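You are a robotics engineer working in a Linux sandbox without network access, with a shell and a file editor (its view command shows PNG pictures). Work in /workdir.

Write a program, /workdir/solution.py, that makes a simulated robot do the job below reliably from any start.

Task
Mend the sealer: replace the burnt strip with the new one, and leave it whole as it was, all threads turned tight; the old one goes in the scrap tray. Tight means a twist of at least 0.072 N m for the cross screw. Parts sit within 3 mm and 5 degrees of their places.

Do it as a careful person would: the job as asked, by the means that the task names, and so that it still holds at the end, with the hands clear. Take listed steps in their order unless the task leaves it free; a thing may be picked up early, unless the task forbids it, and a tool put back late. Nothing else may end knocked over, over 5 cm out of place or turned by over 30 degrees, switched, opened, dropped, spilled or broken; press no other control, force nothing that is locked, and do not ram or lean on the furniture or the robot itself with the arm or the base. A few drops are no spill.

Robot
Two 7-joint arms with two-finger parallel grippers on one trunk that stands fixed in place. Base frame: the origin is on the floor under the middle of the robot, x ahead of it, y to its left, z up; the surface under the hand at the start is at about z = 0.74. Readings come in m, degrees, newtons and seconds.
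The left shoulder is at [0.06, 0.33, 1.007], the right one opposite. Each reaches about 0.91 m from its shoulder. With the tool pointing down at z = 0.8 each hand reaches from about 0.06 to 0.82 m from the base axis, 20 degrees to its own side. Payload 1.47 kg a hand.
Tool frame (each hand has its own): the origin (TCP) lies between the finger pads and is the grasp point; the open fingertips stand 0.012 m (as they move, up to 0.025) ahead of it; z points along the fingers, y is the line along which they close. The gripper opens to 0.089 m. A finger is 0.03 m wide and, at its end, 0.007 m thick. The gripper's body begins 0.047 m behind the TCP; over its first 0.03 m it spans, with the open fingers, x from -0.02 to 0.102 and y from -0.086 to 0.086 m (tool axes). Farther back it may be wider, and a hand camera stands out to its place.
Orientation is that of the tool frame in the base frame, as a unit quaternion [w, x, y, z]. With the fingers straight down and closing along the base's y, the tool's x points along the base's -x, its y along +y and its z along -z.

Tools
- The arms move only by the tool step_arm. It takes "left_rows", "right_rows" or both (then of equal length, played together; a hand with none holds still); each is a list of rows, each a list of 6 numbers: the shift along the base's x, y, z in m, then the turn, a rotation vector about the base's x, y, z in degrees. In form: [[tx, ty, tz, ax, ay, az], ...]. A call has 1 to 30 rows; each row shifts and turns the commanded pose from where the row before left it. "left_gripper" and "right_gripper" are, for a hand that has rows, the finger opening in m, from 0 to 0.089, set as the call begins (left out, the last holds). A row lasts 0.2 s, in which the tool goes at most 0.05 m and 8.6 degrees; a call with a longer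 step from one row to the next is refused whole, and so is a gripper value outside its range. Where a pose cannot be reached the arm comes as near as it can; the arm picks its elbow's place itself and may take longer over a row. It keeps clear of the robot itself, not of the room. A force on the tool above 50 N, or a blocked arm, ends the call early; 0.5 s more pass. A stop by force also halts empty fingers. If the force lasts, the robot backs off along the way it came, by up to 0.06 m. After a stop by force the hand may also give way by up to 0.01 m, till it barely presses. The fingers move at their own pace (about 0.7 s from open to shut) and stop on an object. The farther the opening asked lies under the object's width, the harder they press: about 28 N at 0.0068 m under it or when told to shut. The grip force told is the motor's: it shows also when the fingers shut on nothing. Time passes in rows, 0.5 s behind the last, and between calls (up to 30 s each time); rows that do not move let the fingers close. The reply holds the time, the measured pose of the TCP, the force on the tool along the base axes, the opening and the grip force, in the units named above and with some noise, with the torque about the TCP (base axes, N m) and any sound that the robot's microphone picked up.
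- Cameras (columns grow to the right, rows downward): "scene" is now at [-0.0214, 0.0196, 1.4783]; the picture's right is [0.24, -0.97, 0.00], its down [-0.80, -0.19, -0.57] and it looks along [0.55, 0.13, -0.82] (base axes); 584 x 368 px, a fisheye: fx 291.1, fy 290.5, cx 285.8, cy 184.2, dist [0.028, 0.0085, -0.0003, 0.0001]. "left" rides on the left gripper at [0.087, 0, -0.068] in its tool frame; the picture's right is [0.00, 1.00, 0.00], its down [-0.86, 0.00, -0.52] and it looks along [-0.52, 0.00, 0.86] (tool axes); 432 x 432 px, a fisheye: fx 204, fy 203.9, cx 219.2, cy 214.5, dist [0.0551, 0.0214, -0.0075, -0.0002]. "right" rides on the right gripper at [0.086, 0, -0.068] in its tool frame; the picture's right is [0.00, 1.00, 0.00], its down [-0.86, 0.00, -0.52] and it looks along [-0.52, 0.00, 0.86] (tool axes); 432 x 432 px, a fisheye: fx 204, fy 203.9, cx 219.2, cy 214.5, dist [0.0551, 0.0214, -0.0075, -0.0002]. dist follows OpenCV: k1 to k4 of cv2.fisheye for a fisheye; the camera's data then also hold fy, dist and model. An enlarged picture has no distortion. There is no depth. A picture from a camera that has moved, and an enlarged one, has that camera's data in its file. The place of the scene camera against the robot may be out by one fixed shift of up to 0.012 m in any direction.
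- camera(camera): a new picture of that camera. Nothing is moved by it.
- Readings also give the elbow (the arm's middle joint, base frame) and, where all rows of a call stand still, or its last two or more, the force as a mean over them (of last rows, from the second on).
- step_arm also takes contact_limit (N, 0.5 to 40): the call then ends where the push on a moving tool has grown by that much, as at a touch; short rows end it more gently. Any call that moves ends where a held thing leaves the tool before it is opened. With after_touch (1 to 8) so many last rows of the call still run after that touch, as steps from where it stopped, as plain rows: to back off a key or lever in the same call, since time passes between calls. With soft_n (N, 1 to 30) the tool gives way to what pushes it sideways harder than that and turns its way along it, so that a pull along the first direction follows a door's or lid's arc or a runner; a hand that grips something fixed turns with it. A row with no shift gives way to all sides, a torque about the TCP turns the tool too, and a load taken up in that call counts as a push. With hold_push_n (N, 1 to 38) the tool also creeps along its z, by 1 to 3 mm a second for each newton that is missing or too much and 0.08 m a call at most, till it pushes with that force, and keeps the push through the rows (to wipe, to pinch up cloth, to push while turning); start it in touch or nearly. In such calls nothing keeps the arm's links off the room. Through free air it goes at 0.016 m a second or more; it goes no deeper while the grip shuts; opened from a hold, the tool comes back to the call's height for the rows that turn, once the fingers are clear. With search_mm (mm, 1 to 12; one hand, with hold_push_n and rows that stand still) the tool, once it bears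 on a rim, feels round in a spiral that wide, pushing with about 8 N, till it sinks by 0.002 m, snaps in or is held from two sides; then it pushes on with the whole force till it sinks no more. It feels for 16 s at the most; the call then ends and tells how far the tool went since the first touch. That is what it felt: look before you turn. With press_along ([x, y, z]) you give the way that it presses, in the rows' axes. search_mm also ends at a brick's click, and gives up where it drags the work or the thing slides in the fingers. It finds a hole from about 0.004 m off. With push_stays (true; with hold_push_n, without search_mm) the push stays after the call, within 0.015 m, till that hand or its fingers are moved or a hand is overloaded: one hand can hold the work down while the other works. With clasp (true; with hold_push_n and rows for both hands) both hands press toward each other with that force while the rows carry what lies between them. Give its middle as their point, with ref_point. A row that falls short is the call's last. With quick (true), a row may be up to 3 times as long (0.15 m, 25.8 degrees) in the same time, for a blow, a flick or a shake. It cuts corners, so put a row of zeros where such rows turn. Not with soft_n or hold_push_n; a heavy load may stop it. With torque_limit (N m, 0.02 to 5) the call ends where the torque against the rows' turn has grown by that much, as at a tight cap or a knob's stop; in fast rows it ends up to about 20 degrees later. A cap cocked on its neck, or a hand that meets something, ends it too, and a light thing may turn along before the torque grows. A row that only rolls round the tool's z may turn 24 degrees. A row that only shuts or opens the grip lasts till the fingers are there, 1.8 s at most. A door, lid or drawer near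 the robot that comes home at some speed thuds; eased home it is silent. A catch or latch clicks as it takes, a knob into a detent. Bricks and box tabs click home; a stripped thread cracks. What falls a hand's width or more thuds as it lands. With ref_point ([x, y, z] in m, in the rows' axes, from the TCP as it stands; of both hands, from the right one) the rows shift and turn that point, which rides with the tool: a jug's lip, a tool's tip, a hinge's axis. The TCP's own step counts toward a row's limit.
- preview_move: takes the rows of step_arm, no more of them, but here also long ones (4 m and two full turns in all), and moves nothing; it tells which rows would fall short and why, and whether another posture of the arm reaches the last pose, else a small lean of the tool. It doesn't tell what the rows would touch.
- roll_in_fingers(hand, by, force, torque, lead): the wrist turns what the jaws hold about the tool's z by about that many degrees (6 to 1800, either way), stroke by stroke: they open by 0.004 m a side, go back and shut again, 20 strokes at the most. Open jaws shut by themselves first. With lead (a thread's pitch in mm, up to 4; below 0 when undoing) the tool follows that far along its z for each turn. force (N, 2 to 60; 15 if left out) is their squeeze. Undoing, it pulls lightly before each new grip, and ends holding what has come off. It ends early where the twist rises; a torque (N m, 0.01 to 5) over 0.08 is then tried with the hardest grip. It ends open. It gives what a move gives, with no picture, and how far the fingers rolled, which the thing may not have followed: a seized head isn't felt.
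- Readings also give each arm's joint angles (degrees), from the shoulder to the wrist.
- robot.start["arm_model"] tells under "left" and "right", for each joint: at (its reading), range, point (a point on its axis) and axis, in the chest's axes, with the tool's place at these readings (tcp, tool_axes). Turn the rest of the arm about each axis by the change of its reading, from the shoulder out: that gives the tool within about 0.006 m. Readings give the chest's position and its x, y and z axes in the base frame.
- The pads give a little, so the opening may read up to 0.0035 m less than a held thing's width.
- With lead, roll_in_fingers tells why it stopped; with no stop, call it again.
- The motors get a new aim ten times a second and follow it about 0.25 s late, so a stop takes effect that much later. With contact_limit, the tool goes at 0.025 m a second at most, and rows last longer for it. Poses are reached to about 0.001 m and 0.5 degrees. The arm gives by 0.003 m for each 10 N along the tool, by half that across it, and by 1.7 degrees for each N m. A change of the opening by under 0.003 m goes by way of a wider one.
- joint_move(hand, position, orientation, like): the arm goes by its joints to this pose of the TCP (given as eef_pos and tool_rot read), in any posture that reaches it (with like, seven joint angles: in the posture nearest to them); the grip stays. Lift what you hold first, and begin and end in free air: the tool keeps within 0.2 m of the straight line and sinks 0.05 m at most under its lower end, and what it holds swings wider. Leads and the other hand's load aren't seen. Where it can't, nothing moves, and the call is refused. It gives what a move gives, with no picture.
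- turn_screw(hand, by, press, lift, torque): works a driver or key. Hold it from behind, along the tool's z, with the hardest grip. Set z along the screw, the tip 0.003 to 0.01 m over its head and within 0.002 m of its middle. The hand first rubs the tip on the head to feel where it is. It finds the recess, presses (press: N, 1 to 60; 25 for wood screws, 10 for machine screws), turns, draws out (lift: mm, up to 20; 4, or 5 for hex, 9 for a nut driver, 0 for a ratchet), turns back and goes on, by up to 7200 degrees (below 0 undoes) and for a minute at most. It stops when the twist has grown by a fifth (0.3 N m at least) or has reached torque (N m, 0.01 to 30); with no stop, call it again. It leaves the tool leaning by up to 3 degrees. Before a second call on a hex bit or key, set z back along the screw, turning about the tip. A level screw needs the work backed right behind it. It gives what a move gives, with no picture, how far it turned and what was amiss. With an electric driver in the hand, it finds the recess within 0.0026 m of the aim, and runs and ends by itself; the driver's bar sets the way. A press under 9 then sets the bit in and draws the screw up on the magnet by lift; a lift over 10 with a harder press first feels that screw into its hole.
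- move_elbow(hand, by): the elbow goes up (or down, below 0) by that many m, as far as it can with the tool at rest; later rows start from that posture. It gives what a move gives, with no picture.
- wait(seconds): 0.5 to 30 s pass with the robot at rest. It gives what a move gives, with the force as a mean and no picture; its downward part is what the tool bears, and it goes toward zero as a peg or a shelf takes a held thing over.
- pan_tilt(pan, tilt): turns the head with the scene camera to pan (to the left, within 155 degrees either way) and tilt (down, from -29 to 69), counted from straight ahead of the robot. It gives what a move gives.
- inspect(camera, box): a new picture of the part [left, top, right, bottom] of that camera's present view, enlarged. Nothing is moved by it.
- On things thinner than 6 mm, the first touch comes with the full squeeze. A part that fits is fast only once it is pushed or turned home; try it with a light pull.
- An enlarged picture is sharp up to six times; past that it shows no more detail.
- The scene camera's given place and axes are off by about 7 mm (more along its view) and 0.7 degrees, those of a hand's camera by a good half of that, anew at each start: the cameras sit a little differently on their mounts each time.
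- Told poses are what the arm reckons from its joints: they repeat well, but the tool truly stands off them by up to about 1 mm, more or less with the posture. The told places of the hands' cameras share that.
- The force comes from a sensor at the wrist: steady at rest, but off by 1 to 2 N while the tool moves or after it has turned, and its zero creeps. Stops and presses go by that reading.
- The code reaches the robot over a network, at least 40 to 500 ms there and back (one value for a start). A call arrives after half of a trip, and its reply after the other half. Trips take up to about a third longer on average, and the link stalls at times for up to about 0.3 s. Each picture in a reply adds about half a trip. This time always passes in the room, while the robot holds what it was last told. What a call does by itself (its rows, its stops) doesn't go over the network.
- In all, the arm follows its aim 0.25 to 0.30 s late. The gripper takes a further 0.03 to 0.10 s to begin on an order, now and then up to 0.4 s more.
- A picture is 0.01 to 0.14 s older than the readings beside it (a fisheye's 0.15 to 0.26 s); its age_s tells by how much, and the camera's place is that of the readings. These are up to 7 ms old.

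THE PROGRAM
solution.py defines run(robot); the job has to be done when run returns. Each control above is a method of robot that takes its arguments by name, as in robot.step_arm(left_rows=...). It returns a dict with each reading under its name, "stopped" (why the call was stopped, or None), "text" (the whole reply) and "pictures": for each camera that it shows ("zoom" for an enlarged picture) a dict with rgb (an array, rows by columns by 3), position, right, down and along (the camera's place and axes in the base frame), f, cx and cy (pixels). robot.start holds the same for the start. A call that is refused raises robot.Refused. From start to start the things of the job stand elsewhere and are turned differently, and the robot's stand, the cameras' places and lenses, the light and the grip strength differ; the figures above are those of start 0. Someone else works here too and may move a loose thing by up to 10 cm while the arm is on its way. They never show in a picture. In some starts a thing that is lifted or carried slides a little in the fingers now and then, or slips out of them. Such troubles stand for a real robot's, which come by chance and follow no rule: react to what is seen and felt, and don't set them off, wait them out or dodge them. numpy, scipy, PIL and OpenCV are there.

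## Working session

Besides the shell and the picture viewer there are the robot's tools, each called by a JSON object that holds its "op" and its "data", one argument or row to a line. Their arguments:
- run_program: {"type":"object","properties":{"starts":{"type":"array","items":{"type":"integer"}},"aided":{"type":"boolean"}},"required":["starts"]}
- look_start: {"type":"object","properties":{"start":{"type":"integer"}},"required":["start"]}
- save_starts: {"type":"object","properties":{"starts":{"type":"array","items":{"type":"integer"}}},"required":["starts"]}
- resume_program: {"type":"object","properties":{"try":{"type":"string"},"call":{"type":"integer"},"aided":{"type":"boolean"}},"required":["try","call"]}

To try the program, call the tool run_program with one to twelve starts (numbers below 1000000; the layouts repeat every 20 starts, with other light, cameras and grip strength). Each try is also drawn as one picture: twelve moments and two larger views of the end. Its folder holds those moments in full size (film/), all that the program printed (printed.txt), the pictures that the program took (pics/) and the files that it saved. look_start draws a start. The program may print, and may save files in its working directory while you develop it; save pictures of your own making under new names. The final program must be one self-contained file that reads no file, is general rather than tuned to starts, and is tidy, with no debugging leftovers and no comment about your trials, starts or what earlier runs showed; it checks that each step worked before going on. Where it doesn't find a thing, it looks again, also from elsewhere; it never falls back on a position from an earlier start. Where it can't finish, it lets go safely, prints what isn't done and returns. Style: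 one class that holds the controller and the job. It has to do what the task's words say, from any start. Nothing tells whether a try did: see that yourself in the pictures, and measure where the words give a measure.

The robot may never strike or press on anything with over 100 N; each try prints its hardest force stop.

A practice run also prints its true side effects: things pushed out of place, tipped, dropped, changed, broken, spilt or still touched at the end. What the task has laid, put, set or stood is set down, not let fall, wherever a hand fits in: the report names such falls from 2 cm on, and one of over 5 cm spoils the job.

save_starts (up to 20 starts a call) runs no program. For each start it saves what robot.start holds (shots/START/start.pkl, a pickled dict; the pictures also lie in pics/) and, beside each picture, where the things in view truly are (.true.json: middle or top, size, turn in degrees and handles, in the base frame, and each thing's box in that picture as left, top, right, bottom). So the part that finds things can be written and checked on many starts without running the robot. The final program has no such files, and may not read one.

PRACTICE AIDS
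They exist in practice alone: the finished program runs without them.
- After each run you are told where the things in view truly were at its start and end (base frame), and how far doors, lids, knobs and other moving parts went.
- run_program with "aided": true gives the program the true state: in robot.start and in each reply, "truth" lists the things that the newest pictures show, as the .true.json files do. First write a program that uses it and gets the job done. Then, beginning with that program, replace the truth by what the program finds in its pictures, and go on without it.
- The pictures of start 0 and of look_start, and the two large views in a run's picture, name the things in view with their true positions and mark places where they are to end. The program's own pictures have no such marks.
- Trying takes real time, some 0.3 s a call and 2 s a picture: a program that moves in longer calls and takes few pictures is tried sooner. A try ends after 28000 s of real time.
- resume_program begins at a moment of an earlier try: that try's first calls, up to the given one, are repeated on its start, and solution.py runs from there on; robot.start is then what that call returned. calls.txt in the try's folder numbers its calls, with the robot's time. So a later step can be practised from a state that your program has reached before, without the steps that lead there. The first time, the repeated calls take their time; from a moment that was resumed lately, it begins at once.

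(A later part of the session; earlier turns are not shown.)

```bash
cd /workdir && sed -n 286,548p job.py
```

```text
            for *spot, size in thing.kind.spots:
                point = apply(thing.pose, np.multiply(spot, MM))
                if not hidden(apply(inv(self.tool[hand]), [point]), self.mount[hand][:3, 3], palm, 0)[0]:
                    views.append(self.snap(hand, point, size * MM))
        return [view for view in views if view]

    def match(self, thing, views, doubt, span):
        """The pose near the believed one in which a thing best matches the views, and its mark.

        A picture tells depth poorly, so a thing whose height is well known keeps it.
        """
        terms = [(view, thing.kind.form, inv(view["pose"]) @ thing.pose, self.covers(view, thing)) for view in views]
        by, mark = best_nudge(terms, doubt, span)
        pose = thing.pose @ by
        if doubt[2] < 1 and not thing.hand:
            pose[2, 3] = thing.pose[2, 3]
        return pose, mark

    def measure(self, thing, views, doubt=None):
        """Brings a thing's pose up to date; tells whether it was seen."""
        doubt = doubt or thing.doubt
        if thing.hand:
            doubt = (np.reshape(IN_FINGERS, (4, 3)) @ np.round(np.abs(thing.grip[:3, :3])).T).reshape(2, 6)
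        pose, mark = self.match(thing, views, *doubt)
        if mark < PASSABLE:
            return False
        if thing.hand:
            thing.grip = inv(pose) @ self.tool[thing.hand]
        self.move(thing, pose)
        return True

    def insist(self, thing, views, doubt=None):
        if not self.measure(thing, views, doubt):
            raise RuntimeError(f"the {thing.name} cannot be made out")

    def move(self, thing, pose):
        """Corrects a thing's pose; what is on the sealer or fixed beside it follows the sealer's."""
        if thing.name == "body":
            for name in PLACES:
                part = self.things[name]
                if not part.hand and self.in_place(part, 7):
                    part.pose = pose @ inv(thing.pose) @ part.pose
            self.things["fixtures"].pose = pose
        thing.pose = pose

    def in_place(self, thing, within):
        if thing.pose is None:
            return False
        place = self.things["body"].pose @ PLACES[thing.name]
        ways = either_way(place) if thing.kind.grip[3] == 0 else [place]
        offs = [np.linalg.norm(np.reshape(apart(way, thing.pose), (2, 3)), axis=1) for way in ways]
        return any(off[0] < within and off[1] < 2 + within for off in offs)

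    def guesses(self, thing, views, supports):
        """Where the views suggest that a thing lies on one of the supports: its footing there, likeliest first."""
        model, found = thing.kind, []
        cell = np.clip(min(half for _, half, _, _ in model.paint) / 6, 1.5, 4)
        for support, area in supports:
            for view in filter(None, views):
                level, covers = raised(support, model.top * MM), self.covers(view, thing, 0.005)
                found += [(score, support @ shift(x, y) @ turn(z=angle))
                          for score, x, y, angle in sightings(view, model.paint, level, area, cell, covers)]
        found.sort(key=lambda one: -one[0])
        return [footing for score, footing in found[:5] if score > max(0.45, 0.6 * found[0][0])]

    def spot(self, thing, hand, point):
        """Looks for a thing under a hand: where it last lay, then wherever something looks like it."""
        def poses():
            if thing.rested is not None and np.linalg.norm((thing.rested[:3, 3] - point)[:2]) < 0.15:
                yield thing.rested
            views = [self.snap(hand, point + (x, y, 0), 0.2) for x in (-0.07, 0.07) for y in (-0.07, 0.07)
                     ] if thing.kind.length < 30 else [self.snap(hand)]
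            supports = [(self.on_board(0, 0), BOARD), (self.things["body"].pose, DECK)]
            for footing in self.guesses(thing, views, supports[:1 + (thing.rested is not None)]):
                yield from (footing @ lie for lie in thing.kind.lies)

        best, tried = (None, FOUND, AT_REST), []
        for doubt, starts in ((AT_REST, poses()), (ASKEW, tried)):
            for start in starts if best[1] < SURE else ():
                thing.pose = start
                if doubt is AT_REST and thing.rested is not None and len(tried) < 4:
                    tried.append(start)
                view = self.snap(hand, start[:3, 3], (1.3 * thing.kind.length + 50) * MM)
                thing.pose, mark = self.match(thing, [view] if view else [], *doubt)
                if mark > 0.4:
                    pose, mark = self.match(thing, self.look(hand, thing), *doubt)
                    if mark > best[1] and self.plausible(thing, pose):
                        best = pose, mark, doubt
                if best[1] >= SURE:
                    break
        thing.pose, _, thing.doubt = best
        return thing.pose is not None

    def plausible(self, thing, pose):
        """A thing can lie where it lay before, but not in the board or in another thing."""
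        if thing.rested is not None and np.linalg.norm(apart(thing.rested, pose)[:3]) < 12:
            return True
        points = apply(pose, filling(thing.kind.form, 0.6))
        return points[:, 2].min() > BOARD_TOP - 0.003 and not self.bumps(points, -0.001, [thing.name])

    def places_to_look(self, thing):
        """Where a thing was last, where the head's camera suspects it, and then the whole board."""
        if thing.last is not None:
            yield thing.last
        self.clear_hands()
        yield from self.guesses(thing, self.overview(), [(self.on_board(0, 0), BOARD)])[:3]
        yield from (self.on_board(x, y) for x in (-100, 110) for y in (-100, 100, 300, -300))

    def overview(self):
        return [self.snap("scene", (0.45, y, BOARD_TOP), 0.62) for y in (0.02, -0.23, 0.27)]

    def search(self, thing):
        """Finds a thing whose place is not known, with a hand's camera from above."""
        try:
            for place in self.places_to_look(thing) if thing.pose is None else ():
                spot = np.clip(apart(self.things["body"].pose, place)[:2], (-120, -380), (110, 330))
                point = self.on_board(*spot)[:3, 3]
                goals = {hand: shift(*point + (0, 0, 0.33 if self.held(hand) else 0.24)) @ turn(z=90 * side) @ DOWN
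                         for hand, side in SIDE.items()}
                hand = min(SIDE, key=lambda one: (not self.reaches(one, goals[one]), bool(self.held(one)),
                                                  one not in self.correction, -SIDE[one] * point[1]))
                self.prepare(hand)
                self.travel(hand, goals[hand])
                if self.spot(thing, hand, point):
                    return
        except RuntimeError:
            thing.pose = None
            raise
        if thing.pose is None:
            raise RuntimeError(f"the {thing.name} is nowhere to be seen")

    def find_sealer(self):
        sealer, body = self.things["sealer"], self.things["body"]
        for thing in self.things.values():
            thing.pose = None
        self.clear_hands()
        self.call("pan_tilt", pan=next(self.pans), tilt=56)
        self.snap("scene")
        found = []
        for footing in self.guesses(sealer, self.overview(), [(shift(z=BOARD_TOP), ((200, 850), (-500, 500)))])[:2]:
            view = self.snap("scene", footing[:3, 3], 0.48)
            for lie in sealer.kind.lies if view else ():
                sealer.pose = footing @ lie
                found.append(self.match(sealer, [view], *FROM_AFAR))
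        sealer.pose = None
        pose, mark = max(found, key=lambda one: one[1], default=(None, 0))
        if mark < 0.35:
            raise RuntimeError("the sealer is nowhere to be seen")
        body.pose = shift(*pose[:2, 3], BOARD_TOP) @ turn(z=heading(pose)) @ body.kind.lies[0]
        for name in set(PLACES) - {"new strip"}:
            self.things[name].pose = body.pose @ PLACES[name]
        self.move(body, body.pose)
        self.prepare("left")
        for name in PLACES:
            self.things[name].rested = self.things[name].pose
        self.search(self.things["new strip"])

    def find_tools(self):
        self.prepare("right")
        for name in ("tray", "driver", "left holder", "right holder"):
            self.search(self.things[name])
        self.driver_home = self.things["driver"].pose

    def calibrate(self, hand):
        """Finds how a hand's camera truly sits, from its fingers and from the sealer seen from three sides."""
        body, side, mount = self.things["body"], SIDE[hand], self.mount[hand]
        rough, fingers, terms, offsets = body.pose, [], [], []

        def seen(numbers, view, station):
            """The numbers: the camera's error, the sealer's, and the arm's at each station."""
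            sealer = nudge(rough, numbers[6:12] + numbers[12 + 6 * station:18 + 6 * station])
            return inv(nudge(view["told"], numbers[:6])) @ sealer

        self.travel(hand, self.on_board(-90, 200 * side, 90 * side, 190) @ DOWN)
        for opening in (89, 50):
            self.set_fingers(hand, opening)
            view = self.snap(hand, apply(self.tool[hand], (0, 0, 0.01)), (opening + 50) * MM)
            fingers += 2 * [(view, finger_edges(self.opening(hand)))]
        by, _ = best_nudge([(view, form, inv(mount), []) for view, form in fingers],
                           (4, 4, 6, 0, 0, 0), (10, 10, 16, 0, 0, 0))
        self.correction[hand] = apart(mount, inv(by) @ mount)
        for station, (x, y, angle) in enumerate(((0, -60, 90), (0, 200, 90), (0, 140, 0), (-20, 140, 180))):
            self.travel(hand, self.on_board(x, y * side, angle * side, 190) @ DOWN)
            views = self.look(hand, body)
            for span in ((25, 25, 0, 0, 0, 0), (6, 6, 4, 0, 0, 0)):
                self.move(body, self.match(body, views, (8, 8, 3, 0.5, 0.5, 1), span)[0])
            offsets += list(apart(rough, body.pose))
            terms += [(view, body.kind.form, partial(seen, view=view, station=station), self.covers(view, body))
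                      for view in views]
            self.move(body, rough)
        terms += [(view, form, lambda numbers: inv(nudge(mount, numbers[:6])), []) for view, form in fingers]
        doubt = [4, 4, 7, 0.5, 0.5, 0.5, 15, 15, 1, 0, 0, 1.5] + [0.6, 0.6, 0.6, 0.1, 0.1, 0.1] * 4
        numbers, mark = adjust(terms, doubt, (2, 2, 1.5, 1, 0.6, 0.4), np.r_[self.correction[hand], [0] * 6, offsets])
        if mark < PASSABLE:
            raise RuntimeError(f"the {hand} camera's views of the sealer disagree")
        self.correction[hand] = numbers[:6]
        self.move(body, nudge(rough, numbers[6:12]))

    def prepare(self, hand):
        """Makes a hand ready to work: the other one out of its way, its camera calibrated."""
        self.stand_by(OTHER[hand])
        if hand not in self.correction:
            try:
                self.calibrate(hand)
            except RuntimeError:
                self.correction.pop(hand, None)
                raise

    # ------------------------------------------------------------ picking and placing

    def choose_grip(self, hand, thing, proper):
        """The tool's pose in the thing's axes for a grip from above, or None if the hand cannot get there.

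        A proper grip is the one to fit the thing with; any other serves to lay it elsewhere.
        """
        width, along, tips, side = thing.kind.grip
        if side == 0:
            side = -SIDE[hand]
            if abs(heading(thing.pose)) > 90:
                thing.pose = thing.pose @ turn(z=180)
        slides = (0, 15, -15, 30, -30, 50, -50) if thing.kind.length > 150 and thing.name != "driver" else (0,)
        stands = [(0, 0)] if proper else [(lean, flip) for lean in (0, 25, -25) for flip in (0, 180)]
        grips = [shift(0, (along * side + slide) * MM, (tips + 0.2 * abs(lean)) * MM) @ turn(z=flip - 90 * side)
                 @ DOWN @ turn(y=lean) @ shift(z=-fingertips(width) * MM) for lean, flip in stands for slide in slides]
        grips = [grip for grip in grips if (thing.pose @ grip)[2, 2] < -0.75 and self.reaches(hand, thing.pose @ grip)]
        points = filling(gripper(width + 0.7 * thing.kind.play, camera=True))
        roomy = (grip for grip in grips if not self.bumps(apply(thing.pose @ grip, points), 0, [thing.name]))
        return next(roomy, grips[0] if grips else None)

    def pick(self, hand, thing, proper=True):
        """Ends with the thing in the hand's fingers, not yet lifted."""
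        for _ in range(6):
            if thing.hand == hand and (thing.proper or not proper):
                return
            self.search(thing)
            if thing.hand:
                self.park(thing.hand, thing.name, hand)
                continue
            if self.held(hand):
                self.put_driver_back()
            grip = self.choose_grip(hand, thing, proper)
            helpers = [one for one in (hand, OTHER[hand]) if self.choose_grip(one, thing, False) is not None]
            if grip is not None:
                self.prepare(hand)
                self.reach_for(hand, thing, grip)
                thing.proper = proper
            elif helpers:
                self.park(helpers[0], thing.name, hand)
            else:
                raise RuntimeError(f"the {thing.name} lies out of reach")
        if thing.hand != hand:
            raise RuntimeError(f"the {thing.name} could not be gripped")

    def reach_for(self, hand, thing, grip):
        """One go at gripping a thing. It is looked at on the way down, since it may have been moved."""
        width, tips = thing.kind.grip[0], thing.kind.grip[2]
        top = max(span[2, 1] for span, _ in thing.kind.form["solids"]) - tips * MM + 0.004

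        def aim(height):
            return thing.pose @ shift(z=height) @ grip

        self.travel(hand, aim(top + 0.046))
        self.set_fingers(hand, width + thing.kind.play)
```

```bash
cd /workdir && cat parts.py && cat devjob.py
```

```text
# ---------------------------------------------------------------- the things (sizes in mm)
# A thing's y axis runs along it and its z axis points up. The sealer's own axes lie in the middle of
# its deck, y toward the hinge; the arm, the cover and the strips share them when they are in place.

COLOURS = {"blue": (-0.33, -0.27, -0.15), "black": (0.0, 0.0, -0.3), "red": (0.58, 0.0, -0.2),
           "orange": (0.19, 0.22, -0.09), "brown": (0.08, 0.05, -0.19), "wood": (0.12, 0.2, -0.13)}
BOTH = (-1, 1)
SCREW_HOLES = (-118, 118)
BOARD, DECK, DECK_HEIGHT = ((-200, 330), (-470, 410)), ((-60, 60), (-190, 190)), 62


def kind(pieces, lies=(), spots=(), paint=(), top=0, grip=None, play=16):
    """One kind of thing.

    lies: its poses on a level surface, the usual one first; spots: (x, y, z, size) of what is worth a close
    look; paint: (colour, half width, from y, to y) as it looks from above, at the height 'top';
    grip: (width, how far the fingers stand toward the camera, z of their tips, the camera's side
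    along y, or 0 where both ends are alike); play: how much wider the fingers open for it.
    """
    length = np.ptp([patch[2:] for patch in paint] or [0])
    return SimpleNamespace(form=shape(*pieces), lies=lies, spots=spots, paint=paint, top=top, grip=grip, play=play,
                           length=length)


def either_way(pose):
    return [pose, turn(z=180) @ pose]


def strip(colour):
    return kind([block((-8, 8), (-100, 100), (0, 8), 0.3), *(hole((0, 92 * s, 8), 2, 2.7, 1) for s in BOTH),
                 block((-1.5, 1.5), (-86.3, 86.3), (7, 8), 0, "z- x+y+ x+y- x-y+ x-y-")],
                [np.eye(4), shift(z=8 * MM)], [(0, 88 * s, 8, 60) for s in BOTH],
                [(colour, 8, -100, 100), ("line", 1.5, -86, 86)], 8, (16, 0, 1.5, 0))


def screw(outward):
    """The fingers grip a screw off their middle, to keep clear of the cover's shoulder."""
    profile = [(-12, 2), (-11.5, 2.5), (0, 2.5), (0, 4.5), (2.9, 4.5), (4, 3.6)]
    return kind([lathe(2, (0, 0, 0), profile, [1, 3, 4, 5], [1, 3])], [shift(z=4.5 * MM) @ turn(x=-80)],
                [(0, 0, -2, 38)], [("line", 4.5, 0, 4), ("line", 2.5, -12, 0)], 4, (9, outward, -1, 1), 5.5)


HOLDER = kind([lathe(2, (0, 0, 0), [(-16, 10), (0, 10)], [0, 1]), hole((0, 0, 0), 2, 4, 1)],
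              [shift(z=16 * MM)], [(0, 0, 0, 45)], [("wood", 9.5, -9.5, 9.5)], 11)
BODY = [roughly(0.4, block((-42, 42), (-170, 170), (-59, -14), 5)),
        roughly(0.2, block((-34, 34), (-166, 166), (-14, 0), 0, "z-")),
        *(roughly(0.18, block((14 * s, 19 * s)[::s], (139, 165), (0, 44), 0.5, "z- x+y+ x-y+")) for s in BOTH),
        roughly(0.18, block((-19, 19), (163.4, 168.8), (0, 36.4), 0.5, "z- x+y- x-y-")),
        block((-14, 14), (141.2, 163.4), (0, 20.1), 0.5, "x- x+ y+"),
        *(hole((19 * s, 152, 32), 0, 3.6, s) for s in BOTH), *(hole((0, y, 0), 2, 2.6, 1) for y in SCREW_HOLES),
        *(lathe(2, (0, 92 * s, 0), [(0, 1.9), (5, 1.9), (7.1, 1)], [2], [0]) for s in BOTH),
        roughly(0.18, lathe(2, (0, -150, 0), [(0, 7), (20, 7)], [1]))]
ARM = [roughly(0.18, block((-13, 13), (141, 164.5), (20.5, 43), 0.4, "y-")),
       roughly(0.2, block((-12.9, 12.9), (-169.4, 141), (19.5, 44), 2.6, "y+")),
       roughly(0.35, block((-17, 17), (-166.5, -77.7), (44, 58.5), 5.5)),
       *(hole((13 * s, 152, 32), 0, 3.3, s) for s in BOTH)]
KINDS = {
    "sealer": kind([*BODY, *ARM, bulk((-14, 14), (-129, 129), (0, 12)), bulk((-38, -20), (143, 161), (23, 41))],
                   either_way(shift(z=DECK_HEIGHT * MM)), [(0, 135, 20, 130), (0, -120, 20, 150)], [("blue", 50, -170, 170)], 50),
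    "body": kind(BODY, [shift(z=DECK_HEIGHT * MM)], [(0, 140, 20, 100), (0, -135, 0, 110)]),
    "arm": kind(ARM, [shift(z=-16 * MM)], [(0, 145, 43, 70), (0, -90, 52, 70), (0, -160, 52, 70)],
                [("blue", 15, -78, 163), ("black", 17, -168, -78)], 28, (25.8, 20, 24, -1)),
    "pin": kind(
        [lathe(1, (0, 0, 0), [(-17.3, 6.9), (-15.3, 9), (0, 9), (0, 3), (42.5, 3), (45, 1.2)], [0, 2], [1, 3, 4])],
        [shift(z=9 * MM)], [(0, 12, 0, 75)], [("red", 9, -17, 0), ("line", 3, 0, 44)], 11, (18, 17.5, -6.5, -1)),
    "cover": kind(
        [block((-14, 14), (-104, 104), (0, 11.8), 0, "z- y+ y-"),
         *(block((-14, 14), (104 * s, 107.2 * s)[::s], (0, 12), 0, "z-") for s in BOTH),
         *(block((-14, 14), (107.2 * s, 128.8 * s)[::s], (0, 3), 0, "z-") for s in BOTH),
         *(hole((0, y, 3), 2, 3.3, 1) for y in SCREW_HOLES)],
        [np.eye(4)], [(0, 112 * s, 5, 65) for s in BOTH], [("orange", 14, -104, 104)], 12, (28, 12, 2.5, 0)),
    "burnt strip": strip("brown"),
    "new strip": strip("white"),
    "right screw": screw(-5.5),
    "left screw": screw(5.5),
    "driver": kind(
        [roughly(0.6, lathe(1, (0, 0, 0), [(-53, 8), (-46, 15), (-36.4, 16.1), (-5, 16.1), (10, 15.3), (24.9, 12.3),
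                                           (31, 12.3), (42, 12.9), (47, 12), (50.5, 7)], [2, 5], [2, 3, 4, 6, 7])),
         roughly(0.22, lathe(1, (0, 0, 0), [(50.5, 3), (136.7, 3), (149.4, 2.9), (153, 0.4)], [1]))],
        [shift(z=15.2 * MM) @ turn(x=-3.8)], [(0, 15, 0, 110), (0, 135, 0, 55)],
        [("black", 16, -36, 25), ("orange", 12, 25, 50), ("orange", 15, -52, -36), ("line", 3, 50, 150)], 17,
        (30.5, 28, -10, 1)),
    "right holder": HOLDER,
    "left holder": HOLDER,
    "tray": kind(
        [*(roughly(0.6, line((42.5 * s, -112, 0), (42.5 * s, 112, 0))) for s in BOTH),
         *(roughly(0.6, line((-30, 125 * s, 0), (30, 125 * s, 0))) for s in BOTH), bulk((-42, 42), (-124, 124), (-20, -16)),
         *(bulk((39 * s, 42 * s)[::s], (-124, 124), (-20, 0)) for s in BOTH),
         *(bulk((-42, 42), (121 * s, 124 * s)[::s], (-20, 0)) for s in BOTH)],
        [shift(z=20 * MM)], [(0, 0, 0, 290)], [("red", 42, -125, 125)], 15),
    "fixtures": kind([*(bulk((-150, -110), (y - 5, y + 5), (-62, -54)) for y in (210, 330)),
                      *(bulk((165 + 0.466 * z, 330), (-40, 380), (z, z + 30)) for z in range(-62, 200, 30))]),
}

# Where the parts belong, in the sealer's axes.
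PLACES = {"arm": np.eye(4), "cover": np.eye(4), "burnt strip": np.eye(4), "new strip": np.eye(4),
          "pin": shift(-20.5 * MM, 152 * MM, 32 * MM) @ turn(z=-90),
          "right screw": shift(0, SCREW_HOLES[0] * MM, 3 * MM), "left screw": shift(0, SCREW_HOLES[1] * MM, 3 * MM)}
THREAD, THREAD_TURN = 5 * MM, 2100


def fingertips(opening):
    """How far (mm) the fingertips stand ahead of the TCP; the fingers swing on links."""
    return np.sqrt(55 ** 2 - (opening / 2 - 9) ** 2) - 29.9


def gripper(opening, camera=False):
    half, tip = opening / 2, fingertips(opening)
    pieces = [bulk((-27, 27), (-50, 50), (-170, -47))]
    for s in BOTH:
        for x, inner, outer, z in ((14.6, 0, 7, (-45, 0)), (12, 3, 12, (-45, -14)), (16, 3, 25, (-70, -42))):
            pieces.append(bulk((-x, x), ((half + inner) * s, (half + outer) * s)[::s], np.add(z, tip)))
        pieces.append(bulk((-16, 16), ((half / 2 + 8) * s, (half + 42) * s)[::s], (-75, tip - 58)))
    if camera:
        pieces += [bulk((27, 104), (-25, 25), (-110, -50)), bulk((-45, 45), (-45, 45), (-260, -100))]
    return shape(*pieces)


def finger_edges(opening):
    """The outline of the fingers' ends, as their own camera sees it."""
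    half, tip = opening / 2, fingertips(opening)
    return shape(*(piece for s in BOTH for piece in (
        line((-9, (half - 0.1) * s, tip - 2.8), (9, (half - 0.1) * s, tip - 2.8), (0, -s, 0)),
        line((-13.4, (half - 0.1) * s, tip - 30), (-13.4, (half - 0.1) * s, tip - 8), (0, -s, 0)),
        line((15, (half + 6.85) * s, tip - 13), (15, (half + 6.85) * s, tip - 5), (1, 0, 0)),
        line((13.9, (half + 2.8) * s, tip - 1), (13.9, (half + 6.6) * s, tip - 1), (1, 0, 0)))))


# ================================================================ DEV HOOKS
import pickle, time, os, traceback
np.set_printoptions(precision=2, suppress=True, linewidth=200)
def overlay(view, form, seen, covers):
    im = np.ascontiguousarray(view['image'][:, :, ::-1]).astype(np.uint8)
    pts, px, n, sc, sl = expected_edges(view, form, seen, covers)
    if len(pts):
        off, cl = find_edges(view, px, n, np.maximum(np.maximum(0.4, 3 * sl) * sc, 1.9))
        for u, o, c, s in zip(px, off, cl, sc * sl):
            cv2.circle(im, tuple(int(round(v * 4)) for v in u), 4, (0, 255, 0) if c > .3 and abs(o) < 2 * np.hypot(.4, s) else (255, 0, 255), -1, cv2.LINE_AA, 2)
    return cv2.resize(im, (400, 400)), len(pts)
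LASTMARK = [0]; _adjust = adjust
def adjust(*a, **k):
    r = _adjust(*a, **k); LASTMARK[0] = r[1]; return r
class DevJob(Job):
    def __init__(s, robot):
        s.f = open('log.txt', 'w', buffering=1); s.n = 0; s.t0 = time.time(); s.first = 0; s.nfit = 0
        os.makedirs('fits', exist_ok=True)
        if RESUME:
            s.robot = robot; d = pickle.load(open(RESUME, 'rb')); s.__dict__.update(d); s.pans = cycle((0, 14, -14))
            for t in s.things.values(): t.kind = KINDS[t.name]
            for t in s.things.values(): t.doubt = STEADY if t.name == 'body' else AT_REST
            s.note(robot.start)
            if SYNC: s.call('wait', seconds=0.5); s.aim = dict(s.tool)
        else: super().__init__(robot)
    def log(s, *a): print(f"{s.n:4d} {s.reading.get('time_s', 0):6.0f}", *a, file=s.f)
    def call(s, control, **k):
        s.n += 1
        r = super().call(control, **k)
        if control not in ('camera', 'inspect'):
            h = k.get('hand') or ('left' if 'left_rows' in k else 'right'); T = s.tool[h]
            extra = ' | '.join(l for l in r['text'].split('\n') if l and not l.startswith(('time_s', 'left_', 'right_', 'left joints', 'right joints', 'chest', 'head pan')))
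            extra = extra.replace("the commanded pose now lies on the row's line, as far along as the tool got", '').replace('the force on the tool changed by as much as was asked', 'TOUCH')
            s.log('  ', control[:5], h[0], len(k.get(h + '_rows', ())), np.round(T[:3, 3] * 1000, 1), np.round(rotvec(T @ DOWN), 1), 'F', r[h + '_ft_force'], 'w', round(s.opening(h), 1), [round(q) for q in r[h + '_joint angles']] if control != 'step_arm' or len(k[h + '_rows']) > 14 else '', extra[:400])
            if control == 'turn_screw': s.log('  turn', {a: b for a, b in r.items() if not a.startswith(('left', 'right', 'chest', 'head', 'text', 'pictures', 'truth'))})
        return r
    def match(s, thing, views, doubt, span):
        pose, mark = super().match(thing, views, doubt, span); s.nfit += 1
        b = s.things['body'].pose
        s.log(f'fit{s.nfit}', thing.name, 'H' if thing.hand else '', f'{mark:.2f}', 'moved', apart(thing.pose, pose), 'at', apart(b, pose) if b is not None and thing.name != 'body' else apart(np.eye(4), pose))
        if (mark < SAVE_BELOW) and views:
            ims = [overlay(v, thing.kind.form, inv(v['pose']) @ pose, s.covers(v, thing)) for v in views]
            ims = [i for i, n in ims if n > 2][-5:] or [ims[0][0]]
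            cv2.imwrite(f'fits/{s.nfit}.jpg', np.hstack(ims))
        pickle.dump(dict(name=thing.name, pose=thing.pose, result=pose, mark=mark, doubt=doubt, span=span, hand=thing.hand, tool=dict(s.tool), views=[{k: x for k, x in v.items() if k != 'image'} for v in views], things={n: t.pose for n, t in s.things.items() if t.pose is not None and t is not thing}), open(f'fits/{s.nfit}.pkl', 'wb'))
        return pose, mark
    def truth(s, name):
        t = s.reading.get('truth') or []
        t = t.get('things', []) if isinstance(t, dict) else t
        key = {'cover': 'strip cover', 'arm': 'sealer arm', 'driver': 'screwdriver', 'body': 'sealer body', 'tray': 'scrap tray'}.get(name, name.split()[-1] if 'screw' in name else name)
        b = s.things['body'].pose
        for x in t:
            if key in x['name'] and (key != 'screw' or 'driver' not in x['name']) and 'centre' in x:
                s.log('  truth', x['name'], np.round((np.array(x['centre']) - b[:3, 3]) * 1000), 'yaw', x.get('yaw'), 'tilt', x.get('tilt'), 'z', np.round((np.array(x.get('foot_top_z', [0, 0])) - b[2, 3]) * 1000))
    def spot(s, thing, hand, point):
        r = super().spot(thing, hand, point)
        s.log('SPOT', thing.name, hand, r and apart(s.things['body'].pose, thing.pose), 'askew' * (thing.doubt is ASKEW)); s.truth(thing.name)
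        return r
    def release(s, hand, thing, pose):
        try: super().release(hand, thing, pose)
        finally: s.log('RELEASED', thing.name, None if thing.pose is None else apart(pose, thing.pose)); s.truth(thing.name)
    def calibrate(s, hand):
        try: super().calibrate(hand)
        finally: s.log('CAL', hand, f'{LASTMARK[0]:.2f}', s.correction.get(hand), apart(np.eye(4), s.things['body'].pose))
    def steps(s):
        L = super().steps(); s.titles = [t for t, _ in L]
        return L[s.first:LAST]
    def attempt(s, title, step):
        if title in getattr(s, 'titles', ()):
            k = s.titles.index(title); s.log('STEP', k, title, f'real {time.time() - s.t0:.0f}')
            d = {a: b for a, b in s.__dict__.items() if a not in ('robot', 'f', 't0', 'pans')}; d['first'] = k
            d['things'] = {n: SimpleNamespace(**{**t.__dict__, 'kind': None}) for n, t in s.things.items()}
            if not os.path.exists(f'state{k}.pkl'): pickle.dump(d, open(f'state{k}.pkl', 'wb'))
        def logged():
            try: step()
            except (RuntimeError, s.robot.Refused) as e: s.log('TROUBLE', e); raise
        return super().attempt(title, logged)
    def sight_screw(s, screw):
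        if SYNC and getattr(s, 'turned', False) and s.things['driver'].hand == 'left':
            s.turned = False
            goal = s.over_screw(screw, 0.045)
            with suppress(s.robot.Refused): s.act('left', 'joint_move', hand='left', position=goal[:3, 3].tolist(), orientation=np.roll(Rotation.from_matrix(goal[:3, :3]).as_quat(), 1).tolist(), like=s.post)
        h = super().sight_screw(screw); s.post = list(s.reading['left_joint angles']); s.log('HEIGHT', screw.name, round(h * 1000, 1), 'threaded', s.threaded[screw.name]); s.truth(screw.name)
        return h
    def act(s, side, control, **k):
        if control == 'turn_screw': s.turned = True
        return super().act(side, control, **k)
    def undo(s, screw):
        super().undo(screw)
        for _ in range(SPARE): s.drive(screw, -300, 0.16); s.sight_screw(screw); screw.pose = s.things['body'].pose @ PLACES[screw.name] @ shift(z=THREAD)
    def let_go(s):
        if LETGO: super().let_go()
def run(robot):
    j = DevJob(robot)
    try: j.run()
    except Exception: j.log(traceback.format_exc()); raise
    if LAST and LAST < len(j.titles): j.attempt(j.titles[LAST], lambda: None)
    j.log('END', f'real {time.time() - j.t0:.0f}')
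```

```bash
cd /workdir && cat vis.py
```

```text
import cv2
import numpy as np
from scipy.spatial.transform import Rotation

MM = 0.001


# ---------------------------------------------------------------- poses (4 x 4 matrices)

def shift(x=0.0, y=0.0, z=0.0):
    pose = np.eye(4)
    pose[:3, 3] = x, y, z
    return pose


def turn(x=0.0, y=0.0, z=0.0):
    """A turn by a rotation vector in degrees."""
    pose = np.eye(4)
    pose[:3, :3] = Rotation.from_rotvec([x, y, z], degrees=True).as_matrix()
    return pose


def inv(pose):
    back = np.eye(4)
    back[:3, :3] = pose[:3, :3].T
    back[:3, 3] = -pose[:3, :3].T @ pose[:3, 3]
    return back


def nudge(pose, by):
    """The pose shifted (mm) and turned (degrees) in its own axes."""
    return pose @ shift(*np.multiply(by[:3], MM)) @ turn(*by[3:])


def raised(pose, by):
    return shift(z=by) @ pose


def apply(pose, points):
    return np.asarray(points, float) @ pose[:3, :3].T + pose[:3, 3]


def rotvec(pose):
    return Rotation.from_matrix(pose[:3, :3]).as_rotvec(degrees=True)


def apart(pose, other):
    """Where the other pose lies in the first one's axes, in mm and degrees."""
    step = inv(pose) @ other
    return np.r_[step[:3, 3] / MM, rotvec(step)]


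def unit(v):
    return v / np.maximum(np.linalg.norm(v, axis=-1, keepdims=True), 1e-12)


def dot(a, b):
    return (a * b).sum(-1, keepdims=True)


def heading(pose):
    """How far the pose is turned about the vertical, in degrees, going by its y axis."""
    return np.degrees(np.arctan2(-pose[0, 1], pose[1, 1]))


# ---------------------------------------------------------------- shapes (sizes in mm)
# A shape is a list of solids, which hide what lies behind them, and a table of points on its edges.
# A row of the table holds: the point, the edge's direction, the normals of the two faces that meet
# there, the edge's rounding, +-1 for the two flanks of a turned part, such a flank's slope, and how
# far (mm) the true edge may lie off.

EYE = np.eye(3)
SLACK = 0.12


def edge(start, end, first, second, rounding=0.0, flank=0, slope=0.0):
    start, end = np.array(start, float), np.array(end, float)
    length = np.linalg.norm(end - start)
    count = int(np.clip(length / 1.5, 3, 12 + length / 8))
    steps = (np.arange(count) + 1.0) / (count + 1)
    rows = np.tile(np.r_[start * MM, unit(end - start), first, second, rounding * MM, flank, slope, SLACK], (count, 1))
    rows[:, :3] += np.outer(steps, end - start) * MM
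    rows[:, 12] += steps * length * slope * MM
    return rows


def rim(middle, axis, radius, first, second):
    """A round edge; its faces' normals are given as (along the axis, outward)."""
    angles = np.linspace(0, 2 * np.pi, int(np.clip(6 * radius, 20, 40)), endpoint=False)
    out = np.outer(np.cos(angles), EYE[(axis + 1) % 3]) + np.outer(np.sin(angles), EYE[(axis + 2) % 3])
    faces = [along * EYE[axis] + outward * out for along, outward in (first, second)]
    return np.hstack([np.add(middle, out * radius) * MM, np.cross(EYE[axis], out), *faces,
                      np.tile((0, 0, 0, SLACK), (len(out), 1))])


def block(x, y, z, rounding=0.0, without=""):
    """A box; 'without' names faces or edges that do not show, such as "z-" or "x+y-"."""
    span, edges = np.array([x, y, z], float), []
    for a in range(3):
        b, c = sorted({0, 1, 2} - {a})
        for i, j in ((0, 0), (0, 1), (1, 0), (1, 1)):
            names = "xyz"[b] + "-+"[i], "xyz"[c] + "-+"[j]
            if not {names[0], names[1], names[0] + names[1]} & set(without.split()):
                first, second = (2 * i - 1) * EYE[b], (2 * j - 1) * EYE[c]
                corner = span[b, i] * EYE[b] + span[c, j] * EYE[c] - rounding * (first + second)
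                edges.append(edge(corner + (span[a, 0] + rounding) * EYE[a],
                                  corner + (span[a, 1] - rounding) * EYE[a], first, second, rounding))
    return [((span + 0.3 * rounding * np.array([1, -1])) * MM, None)], edges


def lathe(axis, middle, profile, rims=(), flanks=None):
    """A turned part: (place along the axis, radius) pairs, and which corners and stretches show."""
    profile = np.array(profile, float)
    places = np.add(middle, np.outer(profile[:, 0], EYE[axis]))
    steps = np.diff(profile, axis=0)
    normals = np.vstack([(-1, 0), unit(steps[:, ::-1] * (-1, 1)), (1, 0)])
    solids, edges = [], [rim(places[i], axis, profile[i, 1], normals[i], normals[i + 1]) for i in rims]
    for i in np.flatnonzero(steps[:, 0] > 0):
        across = profile[i:i + 2, 1].min() * (1 - EYE[axis])
        solids.append((np.array([places[i] - across, places[i + 1] + across]).T * MM, axis))
        if flanks is None or i in flanks:
            edges += [edge(*places[i:i + 2], np.zeros(3), np.zeros(3), profile[i, 1], side, steps[i, 1] / steps[i, 0])
                      for side in (-1, 1)]
    return solids, edges


def hole(middle, axis, radius, side):
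    return [], [rim(middle, axis, radius, (side, 0), (side, 0))]


def line(start, end, face=(0, 0, 1)):
    return [], [edge(start, end, face, face)]


def bulk(x, y, z):
    """A box that only hides things."""
    return [(np.array([x, y, z], float) * MM, None)], []


def roughly(slack, piece):
    for rows in piece[1]:
        rows[:, -1] = slack
    return piece


def shape(*pieces):
    edges = [rows for piece in pieces for rows in piece[1]]
    return {"solids": [solid for piece in pieces for solid in piece[0]],
            "edges": np.vstack(edges) if edges else np.zeros((0, 16))}


def hidden(points, eye, solids, margin):
    """Which of the points are hidden from the eye by solids that have grown by the margin."""
    rays = eye - points
    rays[np.abs(rays) < 1e-9] = 1e-9
    result = np.zeros(len(points), bool)
    for span, axis in solids:
        low, high = (span[:, 0] - margin - points) / rays, (span[:, 1] + margin - points) / rays
        enter, leave = np.minimum(low, high).max(1), np.maximum(low, high).min(1)
        if axis is not None:
            flat = 1 - EYE[axis]
            p, d = (points - span.mean(1)) * flat, rays * flat
            radius = (span[axis - 1, 1] - span[axis - 1, 0]) / 2 + margin
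            a, b = (d * d).sum(1), (p * d).sum(1)
            root = np.sqrt(np.maximum(b * b - a * ((p * p).sum(1) - radius ** 2), 0))
            enter, leave = np.maximum(enter, (-b - root) / a), np.minimum(leave, (-b + root) / a)
        result |= np.maximum(enter, 0) < np.minimum(leave, 1)
    return result


def filling(form, share=1.0):
    """Points that fill a shape's solids, or that share of their size."""
    ticks = [[(low + high + share * (high - low) * np.linspace(-1, 1, min(int((high - low) / 0.008) + 2, 10))) / 2
              for low, high in span] for span, _ in form["solids"]]
    return np.vstack([np.stack(np.meshgrid(*axes), -1).reshape(-1, 3) for axes in ticks])


def touches(points, form, margin):
    spans = np.array([span for span, _ in form["solids"]])
    low, high = spans[..., 0] - margin, spans[..., 1] + margin
    points = points[((points > low.min(0)) & (points < high.max(0))).all(1), None]
    return bool(((points > low) & (points < high)).all(2).any())


def contour(rows, eye):
    """Where rows of an edge table lie and run as seen from the eye, and whether they face it."""
    base, along, first, second, rounding, flank, slope, _ = np.split(rows, [3, 6, 9, 12, 13, 14, 15], axis=1)
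    sight = unit(eye - base)
    faces = (dot(sight, first) > 0.03).astype(int) + (dot(sight, second) > 0.03)
    across, bisector = unit(np.cross(along, sight)), unit(first + second)
    toward = np.cross(across, along)
    lean = np.clip(slope * dot(sight, along) / np.maximum(dot(sight, toward), 1e-6), -1, 1)
    side = np.where(flank != 0, flank, np.sign(dot(across, bisector)))
    out = np.where(faces == 2, bisector, side * across * np.sqrt(1 - lean ** 2) + toward * lean)
    shows = ((flank != 0) & (np.abs(lean) < 0.9)) | (faces == 1) | ((faces == 2) & (rounding < 1.1 * MM))
    return base + rounding * out, unit(along + slope * out), shows[:, 0]


def outline(form, eye):
    """The edge points of a shape that show from the eye (in its axes): places, directions and slack."""
    points, directions, shows = contour(form["edges"], eye)
    shows &= ~hidden(points, eye, form["solids"], -0.3 * MM)
    return points[shows], directions[shows], form["edges"][shows, -1]


# ---------------------------------------------------------------- pictures

SURE, FOUND, PASSABLE = 0.72, 0.6, 0.5


def project(view, points):
    """Pixels of points that are given in the camera's axes."""
    lens, depth = view["lens"], points[..., 2:]
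    if lens.get("model") != "fisheye":
        return points[..., :2] / np.maximum(depth, 1e-3) * lens["f"] + (lens["cx"], lens["cy"])
    off = np.linalg.norm(points[..., :2], axis=-1, keepdims=True)
    angle = np.arctan2(off, depth)
    bent = angle * np.polyval([*lens["dist"][::-1], 1], angle ** 2)
    return points[..., :2] * bent / np.maximum(off, 1e-9) * (lens["f"], lens["fy"]) + (lens["cx"], lens["cy"])


def sample(image, pixels):
    grid = pixels.reshape(-1, pixels.shape[-2], 2).astype(np.float32)
    values = cv2.remap(image, grid, None, cv2.INTER_LINEAR, borderMode=cv2.BORDER_REPLICATE)
    return values.reshape(*pixels.shape[:-1], -1)


def inside(view, pixels, margin=3):
    rows, columns = view["image"].shape[:2]
    result = (pixels > margin).all(-1) & (pixels < (columns - 1 - margin, rows - 1 - margin)).all(-1)
    if view["lens"].get("model") == "fisheye":
        middle = view["lens"]["cx"], view["lens"]["cy"]
        result &= np.linalg.norm(pixels - middle, axis=-1) < 1.1 * view["lens"]["f"]
    return result


def make_view(picture):
    told = np.eye(4)
    told[:3, :3] = Rotation.from_matrix(np.array([picture[k] for k in ("right", "down", "along")]).T).as_matrix()
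    told[:3, 3] = picture["position"]
    image = cv2.GaussianBlur(np.asarray(picture["rgb"], np.float32), (0, 0), 0.8)
    return {"told": told, "image": image, "lens": {k: v for k, v in picture.items() if k != "rgb"}}


def expected_edges(view, form, seen, covers):
    """Where a shape's edges should show: points, pixels, normals, pixels per mm and slack.

    'seen' is the shape's pose in the camera's axes; 'covers' lists (shape, such a pose, margin).
    """
    points, along, slack = outline(form, inv(seen)[:3, 3])
    near = apply(seen, points)
    pixels = project(view, near)
    keep = inside(view, pixels) & (near[:, 2] > 0.01)
    for other, pose, margin in covers:
        back = inv(pose)
        keep &= ~hidden(apply(back, near), back[:3, 3], other["solids"], margin)
    points, near, pixels = points[keep], near[keep], pixels[keep]
    along = along[keep] @ seen[:3, :3].T
    normals = unit(project(view, near + 1e-4 * along) - pixels)[:, ::-1] * (1, -1)
    moved = project(view, near + 1e-4 * unit(np.cross(along, near))) - pixels
    return points, pixels, normals, np.abs((moved * normals).sum(1)) * 10, slack[keep]


def find_edges(view, pixels, normals, reach):
    """For each pixel: how far along its normal the likeliest edge within reach lies, and how clear it is."""
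    steps = np.arange(-np.ceil(reach.max()) - 2, np.ceil(reach.max()) + 2.1, 0.5)
    tangents = normals[:, ::-1] * (1, -1)
    profile = sum(sample(view["image"], (pixels + k * tangents)[:, None] + steps[:, None] * normals[:, None])
                  for k in (-1.5, 0, 1.5)) / 3
    slope = np.linalg.norm(profile[:, 4:] - profile[:, :-4], axis=2) / 2
    slope *= 150 / (profile[:, 2:-2].mean(2) + 50)
    left, middle, right, steps = slope[:, :-2], slope[:, 1:-1], slope[:, 2:], steps[3:-3]
    peak = (middle >= left) & (middle > right) & (np.abs(steps) <= reach[:, None])
    merit = peak * np.sqrt(middle) * np.exp(-(steps / reach[:, None]) ** 2)
    best = np.arange(len(pixels)), merit.argmax(1)
    bend = np.minimum(left[best] - 2 * middle[best] + right[best], -1e-6)
    offsets = steps[best[1]] + np.clip(0.25 * (left[best] - right[best]) / bend, -0.25, 0.25)
    strength = middle[best] * peak[best]
    return offsets, strength ** 2 / (strength ** 2 + 4.0 ** 2)


def adjust(terms, doubt, reaches=(2.5, 1.5, 1.0, 0.6, 0.4), start=0):
    """Finds the numbers for which shapes best match the edges in pictures.

    A term is (view, shape, place, covers); place(numbers) is the shape's pose in the camera's axes.
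    'doubt' tells how far each number may lie from zero. Returns the numbers and a mark from 0 to 1:
    the share of edge points found where they should be, for the number that is borne out worst.
    """
    doubt = np.array(doubt, float)
    free, numbers = np.flatnonzero(doubt > 0), np.zeros(len(doubt)) + start
    for reach in reaches:
        slopes, gaps, clear, widths = [], [], [], []
        for view, form, place, covers in terms:
            points, pixels, normals, scale, slack = expected_edges(view, form, place(numbers), covers)
            if len(points) < 3:
                continue
            width = np.maximum(np.maximum(reach, 3 * slack) * scale, 1.5 + reach)
            offsets, clearness = find_edges(view, pixels, normals, width)
            moved = [project(view, apply(place(numbers + 0.01 * np.eye(len(doubt))[k]), points)) for k in free]
            noise = np.hypot(0.4, slack * scale)
            slopes.append(((np.array(moved) - pixels) * normals).sum(2).T / 0.01 / noise[:, None])
            gaps.append(offsets / noise)
            widths.append(width / noise)
            clear.append(clearness)
        if sum(map(len, gaps)) < 15:
            return numbers, 0.0
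        slopes, gaps, clear, widths = map(np.concatenate, (slopes, gaps, clear, widths))
        step = np.zeros(len(free))
        for _ in range(6):
            weights = 0.2 * clear / (1 + ((gaps - slopes @ step) / (0.4 * widths)) ** 2) ** 2
            normal = slopes.T @ (slopes * weights[:, None]) + np.diag(doubt[free] ** -2.0)
            step = np.linalg.solve(normal, slopes.T @ (weights * gaps) - numbers[free] / doubt[free] ** 2)
        numbers[free] += step
    found = (clear > 0.3) & (np.abs(gaps - slopes @ step) < 2.0)
    bearing = (slopes * doubt[free])[:, free < 6] ** 2
    return numbers, float(((found @ bearing + 2 * found.mean()) / (bearing.sum(0) + 2)).min())


def grain(image):
    """Per pixel, the doubled direction of the edge there, as a vector of length 0 to 1."""
    level = 150 / (image.mean(2, keepdims=True) + 50) / 8
    gx, gy = (cv2.Sobel(image, cv2.CV_32F, dx, 1 - dx) * level for dx in (1, 0))
    total = (gx * gx + gy * gy).sum(2) + 6.0 ** 2
    return np.dstack([(gx * gx - gy * gy).sum(2) / total, 2 * (gx * gy).sum(2) / total])


def scan(terms, span):
    """Tries a grid of nudges up to the span and gives the best few that differ.

    A term is (view, shape, its pose in the camera's axes, covers).
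    """
    corners = terms[0][1]["edges"][:, None, :3] / MM
    levers = np.r_[1, 1, 1, np.radians(np.linalg.norm(np.cross(corners, EYE), axis=2).max(0)) / 2]
    step = 0.6
    while np.prod(2 * np.round(span * levers / step) + 1) > 12000:
        step *= 1.1
    ticks = [np.arange(-count, count + 1) * step / lever for count, lever in zip(np.round(span * levers / step), levers)]
    shifts, turns = (np.stack(np.meshgrid(*axes), -1).reshape(-1, 3) for axes in (ticks[:3], ticks[3:]))
    scores = np.zeros((len(turns), len(shifts)))
    for view, form, seen, covers in terms:
        points, _, normals, scale, _ = expected_edges(view, form, seen, covers)
        if len(points) < 3:
            continue
        field = cv2.GaussianBlur(grain(view["image"]), (0, 0), 0.3 + 0.4 * step * np.median(scale))
        every = slice(None, None, 1 + len(points) // 150)
        points, (nx, ny) = points[every], normals[every].T
        for score, spin in zip(scores, turns):
            pixels = project(view, apply(seen, apply(turn(*spin), points) + shifts[:, None] * MM))
            found = sample(field, pixels)
            score += ((found[..., 0] * (nx * nx - ny * ny) + found[..., 1] * 2 * nx * ny) * inside(view, pixels)).sum(1)
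    nudges = np.hstack([np.tile(shifts, (len(turns), 1)), np.repeat(turns, len(shifts), 0)])
    scores, best = scores.ravel(), []
    for _ in range(3):
        best.append(nudges[scores.argmax()])
        scores[np.linalg.norm((nudges - best[-1]) * levers, axis=1) < 2.5 * step] = -np.inf
    return best


def best_nudge(terms, doubt, span=None):
    """The step (a pose, in the shape's axes) after which a shape matches best, and its mark; terms as for scan."""
    def refine(step):
        numbers, mark = adjust([(view, form, partial(nudge, seen @ step), covers)
                                for view, form, seen, covers in terms], doubt)
        return nudge(step, numbers), mark

    best, middle = refine(np.eye(4)), np.eye(4)
    for share in (1, 0.5) if span is not None and terms else ():
        if best[1] >= SURE:
            break
        nudges = scan([(view, form, seen @ middle, covers) for view, form, seen, covers in terms], np.multiply(span, share))
        best = max(best, *(refine(nudge(middle, by)) for by in nudges), key=lambda result: result[1])
        middle = best[0]
    return best


def tint(image, white):
    """Redness, yellowness and brightness, measured against the board's colour."""
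    r, g, b = np.moveaxis(image / white + 0.03, -1, 0)
    return np.stack([(r - g) / (r + g), (g - b) / (g + b), 0.25 * np.log((r + g + b) / 3)], -1)


def stencil(paint, angle, cell):
    """For patches of paint turned by an angle: a filter for each colour, and one for their edges."""
    border = 2.5 * cell
    half = int(max(np.hypot(x + border, max(-low, high) + border) for _, x, low, high in paint) / cell) + 1
    rows, columns = np.mgrid[-half:half + 1, -half:half + 1] * cell
    cos, sin = np.cos(np.radians(angle)), np.sin(np.radians(angle))
    across, along = cos * columns + sin * rows, cos * rows - sin * columns
    outside, edges = {}, 0
    for colour, x, low, high in paint:
        sides, ends = np.abs(across) - x, np.maximum(low - along, along - high)
        outside[colour] = np.minimum(outside.get(colour, np.inf), np.maximum(sides, ends))
        edges = edges + np.where(sides > ends, 1, -2) * np.maximum(1 - np.abs(np.maximum(sides, ends)) / cell, 0)
    filters = {}
    for colour in set(outside) & set(COLOURS):
        within, around = outside[colour] <= 0, (outside[colour] > 0.7 * cell) & (outside[colour] < border)
        filters[colour] = (within / within.sum() - 0.7 * around / around.sum()).astype(np.float32)
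    edges = edges / np.abs(edges).sum()
    return filters, [(edges * weight).astype(np.float32) for weight in (cos * cos - sin * sin, 2 * cos * sin)]


def sightings(view, paint, level, area, cell, covers):
    """The likeliest places (score, x, y, angle) of a painted thing within an area of the level's xy plane."""
    ticks = [np.arange(low + 3, high - 3, cell) * MM for low, high in area]
    grid = np.stack(np.meshgrid(*ticks, [0.0]), -1)[:, :, 0]
    near = apply(inv(view["pose"]) @ level, grid)
    pixels = project(view, near)
    free = inside(view, pixels) & (near[..., 2] > 0.02)
    if free.sum() < 100:
        return []
    crop = tuple(slice(index.min(), index.max() + 1) for index in np.nonzero(free))
    grid, near, free = grid[crop], near[crop], free[crop]
    image = sample(view["image"], pixels[crop])
    light = image[free].sum(1)
    white = image[free][light >= np.percentile(light, 75)].mean(0)
    for other, pose, margin in covers:
        back = inv(pose)
        free[free] = ~hidden(apply(back, near[free]), back[:3, 3], other["solids"], margin)
    tints, edges = tint(image, white), grain(image) * free[..., None]
    likeness = {colour: (free * np.exp(-(((tints - COLOURS[colour]) / 0.2) ** 2).sum(-1))).astype(np.float32)
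                for colour, *_ in paint if colour in COLOURS}
    length = max(max(-low, high) for _, _, low, high in paint)
    best, angles = np.full(free.shape, -1.0), np.zeros(free.shape)
    for angle in np.linspace(-180, 180, int(np.clip(3 * length / cell, 12, 150)), endpoint=False):
        filters, edge_filters = stencil(paint, angle, cell)
        score = sum(cv2.filter2D(edges[..., k], -1, edge_filters[k], borderType=cv2.BORDER_CONSTANT) for k in (0, 1))
        for colour, weights in filters.items():
            score += 2 / len(filters) * cv2.filter2D(likeness[colour], -1, weights, borderType=cv2.BORDER_CONSTANT)
        angles[score > best], best = angle, np.maximum(best, score)
    found = []
    for _ in range(4):
        peak = np.unravel_index(best.argmax(), best.shape)
        found.append((best[peak], *grid[peak][:2], angles[peak]))
        best[np.linalg.norm(grid - grid[peak], axis=-1) < max(0.012, 0.4 * length * MM)] = -1
    return found
```

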